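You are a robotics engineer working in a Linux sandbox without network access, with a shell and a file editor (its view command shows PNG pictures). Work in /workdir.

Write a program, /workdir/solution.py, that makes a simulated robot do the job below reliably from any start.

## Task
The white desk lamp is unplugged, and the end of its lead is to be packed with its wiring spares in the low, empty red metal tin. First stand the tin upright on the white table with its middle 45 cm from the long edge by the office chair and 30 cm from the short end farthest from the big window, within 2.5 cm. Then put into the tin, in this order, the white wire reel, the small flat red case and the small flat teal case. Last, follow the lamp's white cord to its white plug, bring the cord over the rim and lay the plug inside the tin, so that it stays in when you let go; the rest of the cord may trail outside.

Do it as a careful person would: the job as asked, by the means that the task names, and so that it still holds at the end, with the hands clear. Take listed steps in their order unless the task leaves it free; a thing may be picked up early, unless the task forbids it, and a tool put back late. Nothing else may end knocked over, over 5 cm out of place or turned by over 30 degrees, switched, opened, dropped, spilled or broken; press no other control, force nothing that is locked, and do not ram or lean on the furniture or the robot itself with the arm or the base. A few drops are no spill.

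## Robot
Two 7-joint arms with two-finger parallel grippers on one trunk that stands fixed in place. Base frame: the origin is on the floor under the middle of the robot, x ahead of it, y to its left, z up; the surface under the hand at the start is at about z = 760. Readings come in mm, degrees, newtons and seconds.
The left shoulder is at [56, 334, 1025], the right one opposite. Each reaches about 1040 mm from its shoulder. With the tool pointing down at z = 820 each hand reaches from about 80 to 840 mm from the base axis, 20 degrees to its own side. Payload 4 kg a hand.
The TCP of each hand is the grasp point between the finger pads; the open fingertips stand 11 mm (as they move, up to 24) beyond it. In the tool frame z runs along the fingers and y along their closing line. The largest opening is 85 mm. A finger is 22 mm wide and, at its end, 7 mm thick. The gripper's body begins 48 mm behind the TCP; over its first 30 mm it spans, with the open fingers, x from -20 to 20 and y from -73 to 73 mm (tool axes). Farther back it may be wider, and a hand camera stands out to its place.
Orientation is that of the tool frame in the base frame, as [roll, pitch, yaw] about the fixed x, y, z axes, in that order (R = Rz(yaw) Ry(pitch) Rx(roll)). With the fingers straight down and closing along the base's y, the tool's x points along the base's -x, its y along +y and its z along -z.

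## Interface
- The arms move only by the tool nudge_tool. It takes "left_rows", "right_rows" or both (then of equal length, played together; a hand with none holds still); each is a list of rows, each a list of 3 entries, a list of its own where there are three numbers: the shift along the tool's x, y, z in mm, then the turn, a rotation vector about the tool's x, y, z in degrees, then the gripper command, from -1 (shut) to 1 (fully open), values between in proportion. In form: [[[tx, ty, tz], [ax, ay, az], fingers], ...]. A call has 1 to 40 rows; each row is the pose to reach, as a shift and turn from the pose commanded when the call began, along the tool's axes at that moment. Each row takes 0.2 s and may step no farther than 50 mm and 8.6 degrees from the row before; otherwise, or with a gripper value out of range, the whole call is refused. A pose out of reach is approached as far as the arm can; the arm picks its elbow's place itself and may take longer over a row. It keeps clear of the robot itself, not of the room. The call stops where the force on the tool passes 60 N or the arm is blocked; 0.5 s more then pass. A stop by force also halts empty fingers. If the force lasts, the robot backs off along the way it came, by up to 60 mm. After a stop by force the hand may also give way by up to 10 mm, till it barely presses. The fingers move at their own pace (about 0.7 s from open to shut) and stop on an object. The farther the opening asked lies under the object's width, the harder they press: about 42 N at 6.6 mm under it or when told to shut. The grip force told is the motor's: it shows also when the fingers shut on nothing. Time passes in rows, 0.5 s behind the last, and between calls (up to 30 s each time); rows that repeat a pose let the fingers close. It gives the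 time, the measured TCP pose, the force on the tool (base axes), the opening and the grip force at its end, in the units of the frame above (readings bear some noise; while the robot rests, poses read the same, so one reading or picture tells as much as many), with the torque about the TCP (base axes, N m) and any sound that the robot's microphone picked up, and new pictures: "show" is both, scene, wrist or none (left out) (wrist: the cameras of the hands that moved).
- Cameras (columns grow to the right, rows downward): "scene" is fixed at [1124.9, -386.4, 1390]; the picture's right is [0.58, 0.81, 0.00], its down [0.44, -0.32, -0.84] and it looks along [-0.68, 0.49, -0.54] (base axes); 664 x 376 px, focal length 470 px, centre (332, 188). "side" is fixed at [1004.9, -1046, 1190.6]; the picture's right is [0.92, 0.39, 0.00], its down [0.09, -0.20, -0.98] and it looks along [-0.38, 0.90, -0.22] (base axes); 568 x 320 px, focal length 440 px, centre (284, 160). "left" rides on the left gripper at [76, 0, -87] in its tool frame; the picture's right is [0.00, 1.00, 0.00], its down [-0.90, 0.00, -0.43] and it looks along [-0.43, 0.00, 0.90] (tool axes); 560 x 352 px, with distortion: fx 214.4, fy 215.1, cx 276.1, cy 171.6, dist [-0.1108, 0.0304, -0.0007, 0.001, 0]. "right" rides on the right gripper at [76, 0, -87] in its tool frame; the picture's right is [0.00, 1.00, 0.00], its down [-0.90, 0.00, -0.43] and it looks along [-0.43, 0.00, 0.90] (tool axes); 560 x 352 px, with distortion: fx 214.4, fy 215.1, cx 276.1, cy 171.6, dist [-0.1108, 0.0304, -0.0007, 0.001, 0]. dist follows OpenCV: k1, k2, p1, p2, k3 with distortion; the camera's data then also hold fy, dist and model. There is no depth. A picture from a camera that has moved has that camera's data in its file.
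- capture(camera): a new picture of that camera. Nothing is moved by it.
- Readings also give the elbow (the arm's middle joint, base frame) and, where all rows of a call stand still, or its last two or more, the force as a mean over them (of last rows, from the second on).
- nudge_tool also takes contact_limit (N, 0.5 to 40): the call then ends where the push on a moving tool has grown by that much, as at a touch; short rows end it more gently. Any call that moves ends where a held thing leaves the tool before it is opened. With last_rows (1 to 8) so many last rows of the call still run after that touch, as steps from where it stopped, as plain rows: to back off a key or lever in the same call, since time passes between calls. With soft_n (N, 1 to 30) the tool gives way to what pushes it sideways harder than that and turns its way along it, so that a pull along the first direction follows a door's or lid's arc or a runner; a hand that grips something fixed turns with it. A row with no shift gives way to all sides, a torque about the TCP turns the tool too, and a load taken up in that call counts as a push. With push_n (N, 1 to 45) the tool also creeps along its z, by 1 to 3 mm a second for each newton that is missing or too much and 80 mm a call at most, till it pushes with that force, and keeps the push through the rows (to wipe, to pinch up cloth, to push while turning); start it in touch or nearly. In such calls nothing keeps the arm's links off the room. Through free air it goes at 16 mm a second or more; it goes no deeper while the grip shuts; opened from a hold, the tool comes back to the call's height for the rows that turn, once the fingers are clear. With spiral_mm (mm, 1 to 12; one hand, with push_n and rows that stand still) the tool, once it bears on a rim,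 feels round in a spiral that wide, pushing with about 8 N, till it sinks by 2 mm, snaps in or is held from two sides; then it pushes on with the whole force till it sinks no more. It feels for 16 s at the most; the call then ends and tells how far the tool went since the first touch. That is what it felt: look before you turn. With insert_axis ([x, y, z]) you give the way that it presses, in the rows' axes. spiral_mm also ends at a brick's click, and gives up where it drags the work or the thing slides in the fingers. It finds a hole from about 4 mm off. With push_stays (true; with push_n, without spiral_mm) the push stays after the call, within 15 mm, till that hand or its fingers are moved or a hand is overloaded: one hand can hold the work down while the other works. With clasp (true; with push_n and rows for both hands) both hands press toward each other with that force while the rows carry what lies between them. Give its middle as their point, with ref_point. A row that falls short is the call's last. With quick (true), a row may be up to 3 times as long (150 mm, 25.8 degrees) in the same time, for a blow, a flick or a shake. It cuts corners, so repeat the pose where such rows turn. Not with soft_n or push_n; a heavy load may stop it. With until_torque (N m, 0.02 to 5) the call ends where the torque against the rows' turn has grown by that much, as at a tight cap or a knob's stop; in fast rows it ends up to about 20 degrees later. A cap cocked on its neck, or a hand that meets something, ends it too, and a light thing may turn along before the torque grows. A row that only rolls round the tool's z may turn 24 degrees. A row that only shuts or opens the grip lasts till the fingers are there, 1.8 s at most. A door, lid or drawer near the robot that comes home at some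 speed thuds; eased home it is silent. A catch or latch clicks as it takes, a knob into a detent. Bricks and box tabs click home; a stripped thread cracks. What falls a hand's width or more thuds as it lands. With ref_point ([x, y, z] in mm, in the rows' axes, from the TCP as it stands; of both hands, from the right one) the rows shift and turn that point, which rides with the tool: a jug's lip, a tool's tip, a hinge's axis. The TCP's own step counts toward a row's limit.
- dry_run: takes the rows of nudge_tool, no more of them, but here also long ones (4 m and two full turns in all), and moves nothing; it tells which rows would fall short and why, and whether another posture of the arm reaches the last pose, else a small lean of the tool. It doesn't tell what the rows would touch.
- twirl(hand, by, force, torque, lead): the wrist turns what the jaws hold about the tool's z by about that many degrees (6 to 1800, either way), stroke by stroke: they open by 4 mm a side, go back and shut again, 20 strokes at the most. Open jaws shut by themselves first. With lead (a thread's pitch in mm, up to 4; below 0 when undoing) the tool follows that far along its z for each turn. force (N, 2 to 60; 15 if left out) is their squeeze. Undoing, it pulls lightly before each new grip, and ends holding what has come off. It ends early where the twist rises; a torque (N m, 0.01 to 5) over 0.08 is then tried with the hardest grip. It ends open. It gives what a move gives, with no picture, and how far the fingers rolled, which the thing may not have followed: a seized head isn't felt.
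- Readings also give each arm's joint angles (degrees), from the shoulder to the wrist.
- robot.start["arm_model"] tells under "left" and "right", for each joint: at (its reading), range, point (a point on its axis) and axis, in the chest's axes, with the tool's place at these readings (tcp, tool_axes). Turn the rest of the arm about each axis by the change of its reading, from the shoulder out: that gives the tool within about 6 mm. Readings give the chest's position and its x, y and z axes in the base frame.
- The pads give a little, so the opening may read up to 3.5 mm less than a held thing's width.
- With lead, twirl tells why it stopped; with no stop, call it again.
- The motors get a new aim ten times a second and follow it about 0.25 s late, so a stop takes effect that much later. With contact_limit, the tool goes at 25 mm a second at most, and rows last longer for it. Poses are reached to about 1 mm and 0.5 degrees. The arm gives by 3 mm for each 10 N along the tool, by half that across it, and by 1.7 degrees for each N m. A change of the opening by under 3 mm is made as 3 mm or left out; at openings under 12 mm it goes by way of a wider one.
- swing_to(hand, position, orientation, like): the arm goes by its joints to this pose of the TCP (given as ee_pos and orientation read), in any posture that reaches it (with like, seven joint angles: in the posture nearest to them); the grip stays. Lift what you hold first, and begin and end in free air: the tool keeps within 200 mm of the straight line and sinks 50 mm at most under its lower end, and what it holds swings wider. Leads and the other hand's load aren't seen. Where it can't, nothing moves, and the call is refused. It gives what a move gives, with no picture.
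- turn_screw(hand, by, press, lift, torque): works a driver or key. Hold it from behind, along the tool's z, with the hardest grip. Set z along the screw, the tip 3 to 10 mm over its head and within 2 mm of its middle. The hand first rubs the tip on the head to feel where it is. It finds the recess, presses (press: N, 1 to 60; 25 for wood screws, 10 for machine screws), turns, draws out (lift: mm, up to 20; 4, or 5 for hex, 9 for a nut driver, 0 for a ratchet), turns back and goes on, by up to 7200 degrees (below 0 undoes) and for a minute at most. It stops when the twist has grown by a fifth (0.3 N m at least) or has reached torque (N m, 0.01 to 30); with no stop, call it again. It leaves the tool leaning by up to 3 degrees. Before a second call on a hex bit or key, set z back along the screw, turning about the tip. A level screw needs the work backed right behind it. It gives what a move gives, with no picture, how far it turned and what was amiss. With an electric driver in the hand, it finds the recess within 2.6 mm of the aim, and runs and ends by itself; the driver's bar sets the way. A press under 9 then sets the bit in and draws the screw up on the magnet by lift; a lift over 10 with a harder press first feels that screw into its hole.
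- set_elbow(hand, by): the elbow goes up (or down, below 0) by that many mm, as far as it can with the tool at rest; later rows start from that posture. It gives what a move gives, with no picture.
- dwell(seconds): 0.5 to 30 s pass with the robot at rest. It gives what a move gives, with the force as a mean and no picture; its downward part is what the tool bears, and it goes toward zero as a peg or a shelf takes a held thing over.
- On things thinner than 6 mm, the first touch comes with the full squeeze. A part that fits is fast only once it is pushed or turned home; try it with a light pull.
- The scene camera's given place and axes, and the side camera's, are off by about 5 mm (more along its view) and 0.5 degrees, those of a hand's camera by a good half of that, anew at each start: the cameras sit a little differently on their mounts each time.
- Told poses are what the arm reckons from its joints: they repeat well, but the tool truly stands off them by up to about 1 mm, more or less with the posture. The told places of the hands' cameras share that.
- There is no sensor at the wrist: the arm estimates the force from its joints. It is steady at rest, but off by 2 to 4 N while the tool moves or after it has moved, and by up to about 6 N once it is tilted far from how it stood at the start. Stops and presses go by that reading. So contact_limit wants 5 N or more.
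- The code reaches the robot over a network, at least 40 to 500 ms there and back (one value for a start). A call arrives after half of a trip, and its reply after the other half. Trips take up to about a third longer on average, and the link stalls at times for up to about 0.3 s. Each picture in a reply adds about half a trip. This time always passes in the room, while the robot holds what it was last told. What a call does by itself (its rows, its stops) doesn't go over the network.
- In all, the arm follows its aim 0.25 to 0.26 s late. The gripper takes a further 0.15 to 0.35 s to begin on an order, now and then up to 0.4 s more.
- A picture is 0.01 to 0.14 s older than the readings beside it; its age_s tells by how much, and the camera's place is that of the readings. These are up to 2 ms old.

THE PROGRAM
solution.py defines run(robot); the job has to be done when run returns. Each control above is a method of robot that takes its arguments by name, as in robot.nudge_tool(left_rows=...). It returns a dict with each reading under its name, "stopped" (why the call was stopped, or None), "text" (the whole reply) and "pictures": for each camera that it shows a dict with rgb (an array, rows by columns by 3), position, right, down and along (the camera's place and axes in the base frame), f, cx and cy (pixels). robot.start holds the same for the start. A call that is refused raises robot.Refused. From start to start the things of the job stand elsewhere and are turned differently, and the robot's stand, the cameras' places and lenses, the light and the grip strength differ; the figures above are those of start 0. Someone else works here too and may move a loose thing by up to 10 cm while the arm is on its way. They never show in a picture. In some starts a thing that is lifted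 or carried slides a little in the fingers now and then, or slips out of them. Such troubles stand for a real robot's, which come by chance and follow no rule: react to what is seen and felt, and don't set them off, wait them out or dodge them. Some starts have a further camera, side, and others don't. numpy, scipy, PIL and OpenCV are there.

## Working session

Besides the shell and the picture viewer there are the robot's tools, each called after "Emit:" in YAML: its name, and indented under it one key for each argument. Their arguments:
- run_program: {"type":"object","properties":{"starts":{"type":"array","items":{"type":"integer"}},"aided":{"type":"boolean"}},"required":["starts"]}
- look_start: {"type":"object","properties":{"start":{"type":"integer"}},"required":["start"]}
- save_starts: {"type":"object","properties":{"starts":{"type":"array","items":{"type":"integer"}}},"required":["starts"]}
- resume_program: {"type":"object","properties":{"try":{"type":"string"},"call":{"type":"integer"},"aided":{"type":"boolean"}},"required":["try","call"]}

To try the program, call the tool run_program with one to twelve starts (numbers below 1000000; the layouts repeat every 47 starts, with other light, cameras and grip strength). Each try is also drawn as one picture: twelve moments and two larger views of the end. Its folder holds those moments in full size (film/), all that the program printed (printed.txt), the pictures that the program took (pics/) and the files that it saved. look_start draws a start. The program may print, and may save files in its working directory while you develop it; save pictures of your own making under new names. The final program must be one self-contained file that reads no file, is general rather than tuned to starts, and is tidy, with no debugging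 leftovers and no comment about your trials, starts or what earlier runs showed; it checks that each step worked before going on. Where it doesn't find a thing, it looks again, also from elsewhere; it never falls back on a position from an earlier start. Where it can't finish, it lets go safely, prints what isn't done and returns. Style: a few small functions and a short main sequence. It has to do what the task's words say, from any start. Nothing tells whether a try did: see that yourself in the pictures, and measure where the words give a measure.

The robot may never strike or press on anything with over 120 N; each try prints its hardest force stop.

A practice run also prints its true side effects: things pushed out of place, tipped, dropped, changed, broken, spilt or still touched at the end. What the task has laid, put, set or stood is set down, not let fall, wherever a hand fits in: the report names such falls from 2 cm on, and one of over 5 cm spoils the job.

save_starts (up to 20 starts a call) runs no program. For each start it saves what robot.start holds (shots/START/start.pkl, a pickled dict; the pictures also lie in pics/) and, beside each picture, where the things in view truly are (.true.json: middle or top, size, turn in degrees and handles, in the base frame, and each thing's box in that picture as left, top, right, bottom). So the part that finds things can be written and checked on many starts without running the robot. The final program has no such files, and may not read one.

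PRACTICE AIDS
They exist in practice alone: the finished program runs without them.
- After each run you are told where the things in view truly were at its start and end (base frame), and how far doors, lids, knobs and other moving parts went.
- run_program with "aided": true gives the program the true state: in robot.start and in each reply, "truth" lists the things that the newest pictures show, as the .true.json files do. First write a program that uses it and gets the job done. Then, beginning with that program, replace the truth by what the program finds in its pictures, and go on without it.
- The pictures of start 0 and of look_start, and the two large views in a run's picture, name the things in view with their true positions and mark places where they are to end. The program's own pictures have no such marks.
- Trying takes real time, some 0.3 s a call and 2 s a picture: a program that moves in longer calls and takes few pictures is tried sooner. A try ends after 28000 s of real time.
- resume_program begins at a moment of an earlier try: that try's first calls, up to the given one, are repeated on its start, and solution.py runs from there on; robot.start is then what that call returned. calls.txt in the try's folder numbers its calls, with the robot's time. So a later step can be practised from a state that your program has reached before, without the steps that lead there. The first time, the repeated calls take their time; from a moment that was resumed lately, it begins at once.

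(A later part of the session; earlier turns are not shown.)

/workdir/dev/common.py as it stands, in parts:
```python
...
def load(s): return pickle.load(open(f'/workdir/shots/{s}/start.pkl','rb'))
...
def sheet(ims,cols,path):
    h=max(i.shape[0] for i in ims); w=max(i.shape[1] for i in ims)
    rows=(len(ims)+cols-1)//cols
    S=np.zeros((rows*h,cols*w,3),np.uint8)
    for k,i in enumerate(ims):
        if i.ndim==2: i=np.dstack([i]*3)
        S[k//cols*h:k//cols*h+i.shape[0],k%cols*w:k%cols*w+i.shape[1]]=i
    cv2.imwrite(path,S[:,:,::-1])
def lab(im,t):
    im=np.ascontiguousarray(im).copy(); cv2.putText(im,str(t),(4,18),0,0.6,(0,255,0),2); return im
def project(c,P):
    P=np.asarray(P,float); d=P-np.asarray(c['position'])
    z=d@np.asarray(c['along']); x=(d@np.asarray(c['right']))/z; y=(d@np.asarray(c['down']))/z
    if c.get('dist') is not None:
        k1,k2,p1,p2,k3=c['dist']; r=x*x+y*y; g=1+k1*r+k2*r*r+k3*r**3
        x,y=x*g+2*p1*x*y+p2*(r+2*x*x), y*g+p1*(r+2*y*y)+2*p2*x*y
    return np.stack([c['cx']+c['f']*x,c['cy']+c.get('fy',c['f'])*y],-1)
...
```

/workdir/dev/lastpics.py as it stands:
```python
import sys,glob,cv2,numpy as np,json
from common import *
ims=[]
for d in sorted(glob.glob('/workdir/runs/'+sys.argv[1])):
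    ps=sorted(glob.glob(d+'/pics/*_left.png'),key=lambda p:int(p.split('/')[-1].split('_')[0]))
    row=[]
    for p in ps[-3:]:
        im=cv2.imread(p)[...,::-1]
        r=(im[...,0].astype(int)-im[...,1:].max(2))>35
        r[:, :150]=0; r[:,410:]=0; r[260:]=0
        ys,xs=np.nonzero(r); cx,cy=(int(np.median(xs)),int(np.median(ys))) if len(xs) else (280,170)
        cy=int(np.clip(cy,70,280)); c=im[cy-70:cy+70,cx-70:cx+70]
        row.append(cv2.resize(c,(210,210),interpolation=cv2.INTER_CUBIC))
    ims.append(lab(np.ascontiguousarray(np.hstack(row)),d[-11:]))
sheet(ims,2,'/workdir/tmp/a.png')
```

View /workdir/tmp/b.png

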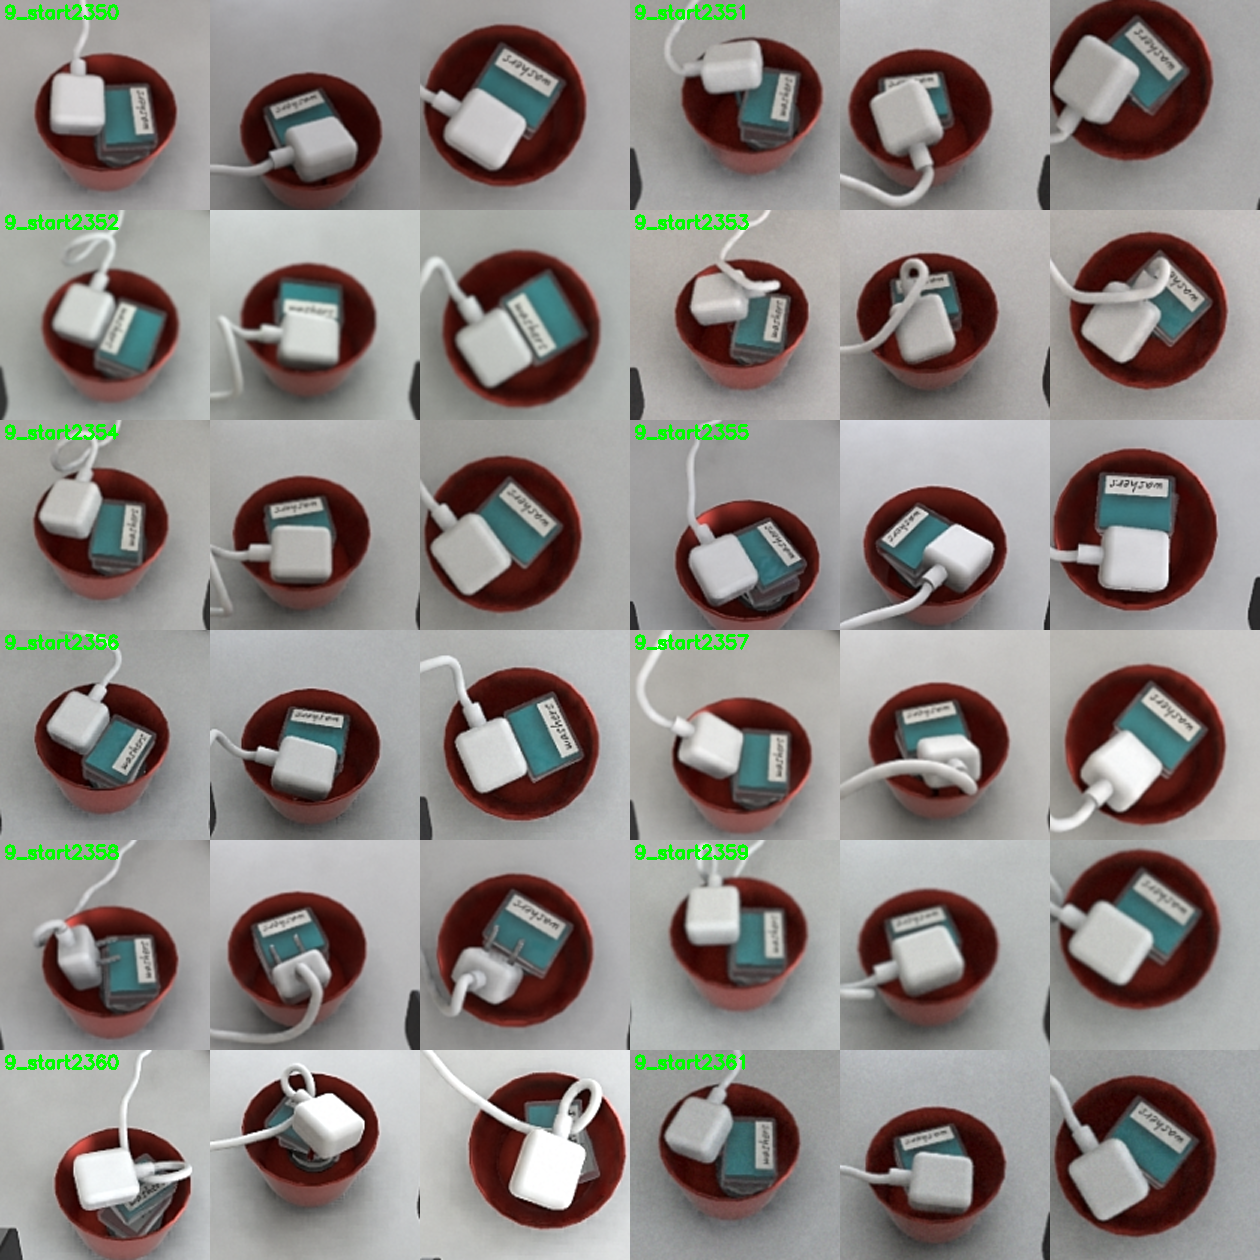

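View /workdir/tmp/a.png

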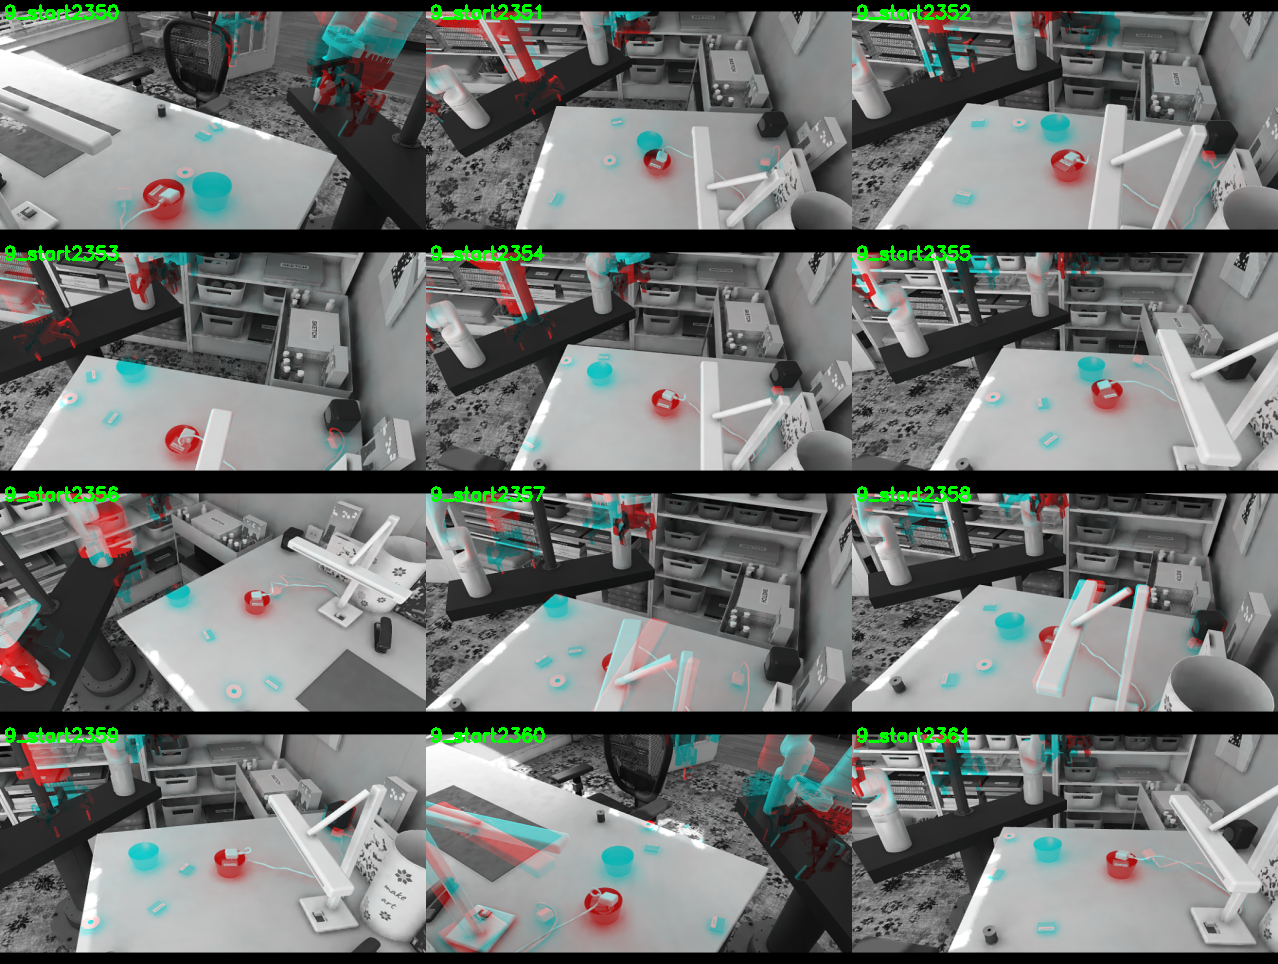

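```bash
cd /workdir; ls runs/059_start2357 runs/059_start2357/film; ls runs/059_start2357/pics | head -8; cat runs/059_start2357/pics/*scene.json 2>/dev/null | head -c 600; ls runs/058_start806/pics | head -5; cat runs/059_start2360/printed.txt; cat dev/common.py | head -30
```

```text
runs/059_start2357:
calls.txt
film
film.png
pics
printed.txt
solution.py

runs/059_start2357/film:
00_0s.png
01_27s.png
02_49s.png
03_70s.png
04_95s.png
05_115s.png
06_147s.png
07_178s.png
08_224s.png
09_280s.png
10_333s.png
11_409s.png
000_left.json
000_left.png
000_right.json
000_right.png
000_scene.json
000_scene.png
000_side.json
000_side.png
{"position": [1336.8, -99.0, 1594.2], "right": [0.3735, 0.9276, 0.0], "down": [0.5946, -0.2394, -0.7675], "along": [-0.712, 0.2867, -0.641], "f": 491.3, "cx": 332.0, "cy": 188.0, "age_s": 0.098}000_left.json
000_left.png
000_right.json
000_right.png
000_scene.json
Trouble in laying the plug into the tin: the plug doesn't lie down in the tin.
Trouble in laying the plug into the tin: the plug doesn't lie down in the tin.
Trouble in laying the plug into the tin: the plug doesn't lie down in the tin.
Trouble in laying the plug into the tin: the tin isn't as it was last seen.
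The tin stands at its place, packed.
import numpy as np, cv2, json, pickle, glob, os
def load(s): return pickle.load(open(f'/workdir/shots/{s}/start.pkl','rb'))
def truth(s):
    T={}
    for f in sorted(glob.glob(f'/workdir/shots/{s}/pics/*.true.json')):
        for t in json.load(open(f))['things']: T.setdefault(t['name'],t)
    return T
def sheet(ims,cols,path):
    h=max(i.shape[0] for i in ims); w=max(i.shape[1] for i in ims)
    rows=(len(ims)+cols-1)//cols
    S=np.zeros((rows*h,cols*w,3),np.uint8)
    for k,i in enumerate(ims):
        if i.ndim==2: i=np.dstack([i]*3)
        S[k//cols*h:k//cols*h+i.shape[0],k%cols*w:k%cols*w+i.shape[1]]=i
    cv2.imwrite(path,S[:,:,::-1])
def lab(im,t):
    im=np.ascontiguousarray(im).copy(); cv2.putText(im,str(t),(4,18),0,0.6,(0,255,0),2); return im
def project(c,P):
    P=np.asarray(P,float); d=P-np.asarray(c['position'])
    z=d@np.asarray(c['along']); x=(d@np.asarray(c['right']))/z; y=(d@np.asarray(c['down']))/z
    if c.get('dist') is not None:
        k1,k2,p1,p2,k3=c['dist']; r=x*x+y*y; g=1+k1*r+k2*r*r+k3*r**3
        x,y=x*g+2*p1*x*y+p2*(r+2*x*x), y*g+p1*(r+2*y*y)+2*p2*x*y
    return np.stack([c['cx']+c['f']*x,c['cy']+c.get('fy',c['f'])*y],-1)
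def ray(c,px):
    px=np.asarray(px,float)
    x0=(px[...,0]-c['cx'])/c['f']; y0=(px[...,1]-c['cy'])/c.get('fy',c['f']); x,y=x0,y0
    if c.get('dist') is not None:
        k1,k2,p1,p2,k3=c['dist']
        for _ in range(20):
```

```bash
cd /workdir/dev; cat > lampang.py <<'E'
import sys,glob,cv2,numpy as np,json
from common import *
from scipy import ndimage
def Rz(a): a=np.radians(a); return np.array([[np.cos(a),-np.sin(a)],[np.sin(a),np.cos(a)]])
R45=Rz(-45); N=350; ims=[]
for d in sorted(glob.glob('/workdir/runs/'+sys.argv[1])):
    c=json.load(open(d+'/pics/000_scene.json')); ps=sorted(glob.glob(d+'/film/*.png'))
    # top view of the plane of the lamp's head, 2 mm a pixel, in the table's axes round the goal
    u,v=np.meshgrid(np.arange(N)*2.-150,np.arange(N)*2.-230); xy=np.stack([u,v],-1)@R45.T+[784.6,106.2]
    px=project(c,np.dstack([xy,np.full_like(u,1068)])).astype(np.float32)
    out=[]; views=[]
    for p in (ps[0],ps[-1]):
        im=cv2.imread(p,0); H=376
        if im.shape[0]!=H: im=im[(im.shape[0]-H)//2:][:H]
        t=cv2.remap(im.astype(np.float32),px[...,0],px[...,1],cv2.INTER_CUBIC,borderMode=cv2.BORDER_REPLICATE); views.append(t)
        best=(0,)
        for a in np.arange(-12,50,1.):
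            M=cv2.getRotationMatrix2D((175,175),a,1); r=cv2.warpAffine(t,M,(N,N),borderMode=cv2.BORDER_REPLICATE)
            g=np.clip(ndimage.gaussian_filter(r,1,order=(1,0)),-6,6); g=ndimage.uniform_filter1d(g,130,1)
            s=ndimage.maximum_filter1d(g,5,0)[:-26]-ndimage.minimum_filter1d(g,9,0)[26:]
            s=s[105:215,110:240]
            if s.max()>best[0]: best=(s.max(),a)
        out.append(best[1])
    print(d[-12:],'L%d'%(int(d.split('start')[1])%47),'first %.0f last %.0f'%tuple(out))
    if abs(out[1]-out[0])>3 or abs(out[0])>2:
        a,b=(np.uint8(np.clip(t,0,255)) for t in views); ims.append(lab(np.dstack([a,b,b]),'%s %d'%(d[-4:],out[1]-out[0])))
if ims: sheet(ims,3,'/workdir/tmp/a.png')
E
python lampang.py '058_*'; python lampang.py '059_*'
```

```text
58_start1199 L24 first 2 last 24
58_start1246 L24 first 1 last 20
58_start1293 L24 first 0 last 28
58_start1340 L24 first 1 last 16
58_start1387 L24 first 1 last 12
58_start1434 L24 first 1 last 16
058_start806 L7 first 3 last 22
058_start812 L13 first 1 last 24
058_start819 L20 first 1 last 1
058_start853 L7 first 0 last 11
058_start900 L7 first 0 last 21
058_start947 L7 first 1 last 1
59_start2350 L0 first -1 last -1
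59_start2351 L1 first 1 last 1
59_start2352 L2 first 1 last 0
59_start2353 L3 first 0 last 0
59_start2354 L4 first 2 last 2
59_start2355 L5 first 2 last 2
59_start2356 L6 first 1 last 1
59_start2357 L7 first 1 last 15
59_start2358 L8 first 1 last 5
59_start2359 L9 first 2 last 2
59_start2360 L10 first 0 last 16
59_start2361 L11 first 3 last 3
```

Emit:
run_program:
  starts: [2362,2363,2364,2365,2366,2367,2368,2369,2370,2371,2372,2373]

```text
start 2362: the program ran to its end; ended at 367 s after 169 calls; force stops 0; side effects: none; picture: runs/060_start2362/film.png
truly, at the start (base frame, mm): scrap tin middle [721.0, -78.0, 790.0], turned -24.0 degrees; art table top top [1117.0, -509.0, 760.0], turned -45.0 degrees; wire reel middle [529.0, -188.0, 770.0], turned -110.0 degrees; clip case middle [508.0, -48.0, 767.0], turned -7.0 degrees; washer case middle [828.0, -231.0, 767.0], turned -126.0 degrees; desk lamp plug middle [1004.0, 420.0, 781.0], turned -98.0 degrees; thread spool middle [750.0, -424.0, 782.0], turned -45.0 degrees
truly, at the end (base frame, mm): scrap tin middle [784.0, 37.0, 790.0], turned -20.0 degrees; wire reel middle [790.0, 25.0, 774.0], turned -137.0 degrees; clip case middle [785.0, 24.0, 791.0], turned 6.0 degrees; washer case middle [787.0, 23.0, 805.0], turned -175.0 degrees; desk lamp plug middle [789.0, 55.0, 812.0], turned -14.0 degrees
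truly, parts that move: desk lamp head turns from 0 (shut) to 70 (open) degrees: -0 at the start, -0 to -0 on the way, -0 at the end; desk lamp switch slides from 0 (shut) to 16 (open) mm: 0 at the start, 0 to 0 on the way, 0 at the end; stapler arm turns from 0 (shut) to 9 (open) degrees: -0 at the start, -0 to -0 on the way, -0 at the end
The tin stands at its place, packed.

start 2363: the program ran to its end; ended at 478 s after 271 calls; force stops 0; side effects: none; picture: runs/060_start2363/film.png
truly, at the start (base frame, mm): scrap tin middle [755.0, 47.0, 790.0], turned -89.0 degrees; art table top top [1117.0, -438.0, 760.0], turned -45.0 degrees; wire reel middle [534.0, -231.0, 770.0], turned -60.0 degrees; clip case middle [530.0, -2.0, 767.0], turned 169.0 degrees; washer case middle [805.0, -213.0, 767.0], turned 57.0 degrees; desk lamp plug middle [1004.0, 492.0, 781.0], turned -111.0 degrees
truly, at the end (base frame, mm): scrap tin middle [788.0, 116.0, 790.0], turned -115.0 degrees; wire reel middle [792.0, 102.0, 774.0], turned -99.0 degrees; clip case middle [791.0, 105.0, 791.0], turned -167.0 degrees; washer case middle [793.0, 100.0, 805.0], turned 15.0 degrees; desk lamp plug middle [792.0, 138.0, 819.0], turned -22.0 degrees
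truly, parts that move: desk lamp head turns from 0 (shut) to 70 (open) degrees: -0 at the start, -0 to -0 on the way, -0 at the end; desk lamp switch slides from 0 (shut) to 16 (open) mm: 0 at the start, 0 to 0 on the way, 0 at the end
Trouble in putting the teal case into the tin: the teal case isn't as it was last seen.
Trouble in putting the teal case into the tin: the teal case isn't as it was last seen.
Trouble in laying the plug into the tin: the grip on the plug is 0 mm wide.
Trouble in laying the plug into the tin: the grip on the plug is 0 mm wide.
The tin stands at its place, packed.

start 2364: the program ran to its end; ended at 459 s after 210 calls; force stops 0; side effects: none; picture: runs/060_start2364/film.png
truly, at the start (base frame, mm): scrap tin middle [767.0, -34.0, 790.0], turned -53.0 degrees; art table top top [1082.0, -474.0, 760.0], turned -45.0 degrees; wire reel middle [560.0, 31.0, 770.0], turned -105.0 degrees; clip case middle [619.0, -85.0, 767.0], turned 85.0 degrees; washer case middle [680.0, -285.0, 767.0], turned 31.0 degrees; desk lamp plug middle [982.0, 459.0, 776.0], turned -67.0 degrees
truly, at the end (base frame, mm): scrap tin middle [751.0, 68.0, 790.0], turned -42.0 degrees; wire reel middle [759.0, 58.0, 774.0], turned -129.0 degrees; clip case middle [758.0, 57.0, 791.0], turned 31.0 degrees; washer case middle [759.0, 55.0, 805.0], turned 31.0 degrees; desk lamp plug middle [750.0, 87.0, 814.0], turned 9.0 degrees
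truly, parts that move: desk lamp head turns from 0 (shut) to 70 (open) degrees: -0 at the start, -0 to -0 on the way, -0 at the end; desk lamp switch slides from 0 (shut) to 16 (open) mm: 0 at the start, 0 to 0 on the way, 0 at the end
Trouble in putting the teal case into the tin: the teal case isn't as it was last seen.
Trouble in laying the plug into the tin: the plug doesn't go down into the tin.
The tin stands at its place, packed.

start 2365: the program ran to its end; ended at 346 s after 168 calls; force stops 0; side effects: none; picture: runs/060_start2365/film.png
truly, at the start (base frame, mm): scrap tin middle [654.0, -32.0, 790.0], turned -155.0 degrees; art table top top [1117.0, -509.0, 760.0], turned -45.0 degrees; wire reel middle [416.0, -124.0, 770.0], turned -131.0 degrees; clip case middle [462.0, -54.0, 767.0], turned -80.0 degrees; washer case middle [845.0, -402.0, 767.0], turned 93.0 degrees; desk lamp plug middle [815.0, 159.0, 780.0], turned -37.0 degrees
truly, at the end (base frame, mm): scrap tin middle [785.0, 41.0, 790.0], turned -142.0 degrees; art table top top [1117.0, -509.0, 760.0], turned -45.0 degrees; wire reel middle [792.0, 29.0, 774.0], turned -116.0 degrees; clip case middle [792.0, 31.0, 791.0], turned -150.0 degrees; washer case middle [794.0, 27.0, 805.0], turned 36.0 degrees; desk lamp plug middle [773.0, 55.0, 810.0], turned 41.0 degrees
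truly, parts that move: desk lamp head turns from 0 (shut) to 70 (open) degrees: -0 at the start, -0 to -0 on the way, -0 at the end; desk lamp switch slides from 0 (shut) to 16 (open) mm: 0 at the start, 0 to 0 on the way, 0 at the end
The tin stands at its place, packed.

start 2366: the program ran to its end; ended at 259 s after 128 calls; force stops 0; side effects: none; picture: runs/060_start2366/film.png
truly, at the start (base frame, mm): scrap tin middle [645.0, 204.0, 790.0], turned 176.0 degrees; art table top top [1082.0, -403.0, 760.0], turned -45.0 degrees; wire reel middle [663.0, 43.0, 770.0], turned 177.0 degrees; clip case middle [481.0, 134.0, 767.0], turned 97.0 degrees; washer case middle [419.0, -117.0, 767.0], turned -62.0 degrees; desk lamp plug middle [694.0, 316.0, 781.0], turned 52.0 degrees; thread spool middle [714.0, -318.0, 782.0], turned -45.0 degrees
truly, at the end (base frame, mm): scrap tin middle [751.0, 146.0, 790.0], turned 176.0 degrees; art table top top [1082.0, -403.0, 760.0], turned -45.0 degrees; wire reel middle [759.0, 136.0, 774.0], turned 150.0 degrees; clip case middle [759.0, 136.0, 791.0], turned 41.0 degrees; washer case middle [762.0, 134.0, 805.0], turned -134.0 degrees; desk lamp plug middle [733.0, 153.0, 812.0], turned 79.0 degrees
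truly, parts that move: desk lamp head turns from 0 (shut) to 70 (open) degrees: -0 at the start, -0 to -0 on the way, -0 at the end; desk lamp switch slides from 0 (shut) to 16 (open) mm: 0 at the start, 0 to 0 on the way, 0 at the end
The tin stands at its place, packed.

start 2367: the program ran to its end; ended at 357 s after 195 calls; force stops 0; side effects: none; picture: runs/060_start2367/film.png
truly, at the start (base frame, mm): scrap tin middle [862.0, 196.0, 790.0], turned -60.0 degrees; art table top top [1153.0, -403.0, 760.0], turned -45.0 degrees; wire reel middle [470.0, -80.0, 770.0], turned -121.0 degrees; clip case middle [578.0, -194.0, 767.0], turned -145.0 degrees; washer case middle [798.0, -188.0, 767.0], turned -7.0 degrees; desk lamp plug middle [748.0, 302.0, 780.0], turned 153.0 degrees
truly, at the end (base frame, mm): scrap tin middle [823.0, 151.0, 790.0], turned -77.0 degrees; wire reel middle [831.0, 143.0, 774.0], turned -117.0 degrees; clip case middle [832.0, 143.0, 791.0], turned -137.0 degrees; washer case middle [835.0, 140.0, 805.0], turned 49.0 degrees; desk lamp plug middle [806.0, 159.0, 810.0], turned 61.0 degrees
truly, parts that move: desk lamp head turns from 0 (shut) to 70 (open) degrees: -0 at the start, -0 to -0 on the way, -0 at the end; desk lamp switch slides from 0 (shut) to 16 (open) mm: 0 at the start, 0 to 0 on the way, 0 at the end
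Trouble in putting the teal case into the tin: the teal case left the fingers.
Trouble in laying the plug into the tin: the plug left the fingers.
The tin stands at its place, packed.

start 2368: the program ran to its end; ended at 426 s after 216 calls; force stops 0; side effects: none; picture: runs/060_start2368/film.png
truly, at the start (base frame, mm): scrap tin middle [725.0, 11.0, 790.0], turned 130.0 degrees; art table top top [1117.0, -438.0, 760.0], turned -45.0 degrees; wire reel middle [610.0, -260.0, 770.0], turned 3.0 degrees; clip case middle [513.0, -81.0, 767.0], turned 56.0 degrees; washer case middle [701.0, -226.0, 767.0], turned 94.0 degrees; desk lamp plug middle [1006.0, 491.0, 781.0], turned 65.0 degrees
truly, at the end (base frame, mm): scrap tin middle [798.0, 111.0, 790.0], turned 135.0 degrees; art table top top [1117.0, -438.0, 760.0], turned -45.0 degrees; wire reel middle [803.0, 100.0, 774.0], turned -15.0 degrees; clip case middle [804.0, 100.0, 791.0], turned 27.0 degrees; washer case middle [805.0, 97.0, 805.0], turned 27.0 degrees; desk lamp plug middle [791.0, 131.0, 808.0], turned 116.0 degrees
truly, parts that move: desk lamp head turns from 0 (shut) to 70 (open) degrees: -0 at the start, -0 to -0 on the way, -0 at the end; desk lamp switch slides from 0 (shut) to 16 (open) mm: 0 at the start, 0 to 0 on the way, 0 at the end
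Trouble in putting the teal case into the tin: the teal case isn't as it was last seen.
Trouble in laying the plug into the tin: the fingers met something at the plug.
Trouble in laying the plug into the tin: the plug left the fingers.
The tin stands at its place, packed.

start 2369: the program ran to its end; ended at 368 s after 175 calls; force stops 0; side effects: none; picture: runs/060_start2369/film.png
truly, at the start (base frame, mm): scrap tin middle [543.0, 238.0, 790.0], turned -49.0 degrees; art table top top [1153.0, -403.0, 760.0], turned -45.0 degrees; wire reel middle [496.0, -66.0, 770.0], turned 28.0 degrees; clip case middle [726.0, -3.0, 767.0], turned -5.0 degrees; washer case middle [874.0, -212.0, 767.0], turned -5.0 degrees; desk lamp plug middle [737.0, 82.0, 781.0], turned 123.0 degrees
truly, at the end (base frame, mm): scrap tin middle [822.0, 137.0, 790.0], turned -48.0 degrees; wire reel middle [830.0, 127.0, 774.0], turned 20.0 degrees; clip case middle [831.0, 128.0, 791.0], turned 41.0 degrees; washer case middle [833.0, 126.0, 805.0], turned 42.0 degrees; desk lamp plug middle [806.0, 150.0, 813.0], turned 51.0 degrees
truly, parts that move: desk lamp head turns from 0 (shut) to 70 (open) degrees: -0 at the start, -0 to -0 on the way, -0 at the end; desk lamp switch slides from 0 (shut) to 16 (open) mm: 0 at the start, 0 to 0 on the way, 0 at the end
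The tin stands at its place, packed.

start 2370: the program ran to its end; ended at 485 s after 257 calls; force stops 0; side effects: none; picture: runs/060_start2370/film.png
truly, at the start (base frame, mm): scrap tin middle [547.0, 183.0, 790.0], turned -79.0 degrees; wire reel middle [543.0, -165.0, 770.0], turned 1.0 degrees; clip case middle [359.0, 41.0, 767.0], turned 42.0 degrees; washer case middle [883.0, -150.0, 767.0], turned -26.0 degrees; desk lamp plug middle [1005.0, 494.0, 781.0], turned 170.0 degrees
truly, at the end (base frame, mm): scrap tin middle [783.0, 109.0, 790.0], turned -40.0 degrees; wire reel middle [796.0, 110.0, 774.0], turned 33.0 degrees; clip case middle [797.0, 108.0, 791.0], turned 87.0 degrees; washer case middle [800.0, 107.0, 808.0], turned -94.0 degrees; desk lamp plug middle [761.0, 118.0, 804.0], turned 176.0 degrees
truly, parts that move: desk lamp head turns from 0 (shut) to 70 (open) degrees: -0 at the start, -0 to -0 on the way, -0 at the end; desk lamp switch slides from 0 (shut) to 16 (open) mm: 0 at the start, 0 to 0 on the way, -0 at the end; stapler arm turns from 0 (shut) to 9 (open) degrees: -0 at the start, -0 to -0 on the way, -0 at the end
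Trouble in laying the plug into the tin: the grip on the plug is 0 mm wide.
Trouble in laying the plug into the tin: the plug doesn't lie down in the tin.
The tin stands at its place, packed.

start 2371: the program ran to its end; ended at 351 s after 183 calls; force stops 0; side effects: none; picture: runs/060_start2371/film.png
truly, at the start (base frame, mm): scrap tin middle [378.0, 57.0, 790.0], turned -48.0 degrees; art table top top [1117.0, -438.0, 760.0], turned -45.0 degrees; wire reel middle [779.0, -37.0, 770.0], turned 13.0 degrees; clip case middle [587.0, 188.0, 767.0], turned 100.0 degrees; washer case middle [627.0, -205.0, 767.0], turned 58.0 degrees; desk lamp plug middle [1013.0, 499.0, 780.0], turned 143.0 degrees
truly, at the end (base frame, mm): scrap tin middle [786.0, 108.0, 790.0], turned -14.0 degrees; wire reel middle [795.0, 102.0, 774.0], turned 8.0 degrees; clip case middle [796.0, 100.0, 791.0], turned 56.0 degrees; washer case middle [798.0, 98.0, 805.0], turned 53.0 degrees; desk lamp plug middle [776.0, 131.0, 815.0], turned 144.0 degrees
truly, parts that move: desk lamp head turns from 0 (shut) to 70 (open) degrees: -0 at the start, -0 to -0 on the way, -0 at the end; desk lamp switch slides from 0 (shut) to 16 (open) mm: 0 at the start, 0 to 0 on the way, 0 at the end
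The tin stands at its place, packed.

start 2372: the program ran to its end; ended at 291 s after 157 calls; force stops 0; side effects: none; picture: runs/060_start2372/film.png
truly, at the start (base frame, mm): scrap tin middle [588.0, -90.0, 790.0], turned 48.0 degrees; art table top top [1153.0, -403.0, 760.0], turned -45.0 degrees; wire reel middle [482.0, 101.0, 770.0], turned -30.0 degrees; clip case middle [555.0, 216.0, 767.0], turned -164.0 degrees; washer case middle [743.0, -202.0, 767.0], turned -109.0 degrees; desk lamp plug middle [901.0, 82.0, 780.0], turned -127.0 degrees
truly, at the end (base frame, mm): scrap tin middle [820.0, 139.0, 790.0], turned 78.0 degrees; art table top top [1153.0, -403.0, 760.0], turned -45.0 degrees; wire reel middle [829.0, 129.0, 774.0], turned -4.0 degrees; clip case middle [828.0, 129.0, 791.0], turned -139.0 degrees; washer case middle [830.0, 127.0, 805.0], turned -139.0 degrees; desk lamp plug middle [806.0, 153.0, 813.0], turned -147.0 degrees
truly, parts that move: desk lamp head turns from 0 (shut) to 70 (open) degrees: -0 at the start, -0 to -0 on the way, -0 at the end; desk lamp switch slides from 0 (shut) to 16 (open) mm: 0 at the start, 0 to 0 on the way, 0 at the end; stapler arm turns from 0 (shut) to 9 (open) degrees: -0 at the start, -0 to -0 on the way, -0 at the end
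The tin stands at its place, packed.

start 2373: the program ran to its end; ended at 287 s after 159 calls; force stops 0; side effects: none; picture: runs/060_start2373/film.png
truly, at the start (base frame, mm): scrap tin middle [573.0, 144.0, 790.0], turned -51.0 degrees; art table top top [1117.0, -368.0, 760.0], turned -45.0 degrees; wire reel middle [460.0, 59.0, 770.0], turned -160.0 degrees; clip case middle [554.0, -118.0, 767.0], turned -33.0 degrees; washer case middle [827.0, 40.0, 767.0], turned 82.0 degrees; desk lamp plug middle [1027.0, 488.0, 779.0], turned -133.0 degrees; thread spool middle [750.0, -283.0, 782.0], turned -45.0 degrees
truly, at the end (base frame, mm): scrap tin middle [783.0, 182.0, 790.0], turned -54.0 degrees; wire reel middle [791.0, 172.0, 774.0], turned -176.0 degrees; clip case middle [791.0, 173.0, 791.0], turned 43.0 degrees; washer case middle [793.0, 170.0, 805.0], turned 44.0 degrees; desk lamp plug middle [775.0, 199.0, 810.0], turned -150.0 degrees
truly, parts that move: desk lamp head turns from 0 (shut) to 70 (open) degrees: -0 at the start, -0 to -0 on the way, -0 at the end; desk lamp switch slides from 0 (shut) to 16 (open) mm: 0 at the start, 0 to 0 on the way, 0 at the end; stapler arm turns from 0 (shut) to 9 (open) degrees: -0 at the start, -0 to -0 on the way, -0 at the end
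The tin stands at its place, packed.
```

```bash
cd /workdir/dev; md5sum ../solution.py; python lampang.py '060_*'; python lastpics.py '060_*'
```

```text
8409467288ee7f1c587ce16633ab6564  ../solution.py
60_start2362 L12 first 0 last 0
60_start2363 L13 first 1 last 13
60_start2364 L14 first 0 last 2
60_start2365 L15 first 3 last 2
60_start2366 L16 first 0 last 1
60_start2367 L17 first 1 last 2
60_start2368 L18 first 3 last 3
60_start2369 L19 first 18 last 18
60_start2370 L20 first 1 last 1
60_start2371 L21 first 1 last 1
60_start2372 L22 first -1 last 10
60_start2373 L23 first 0 last 1
```

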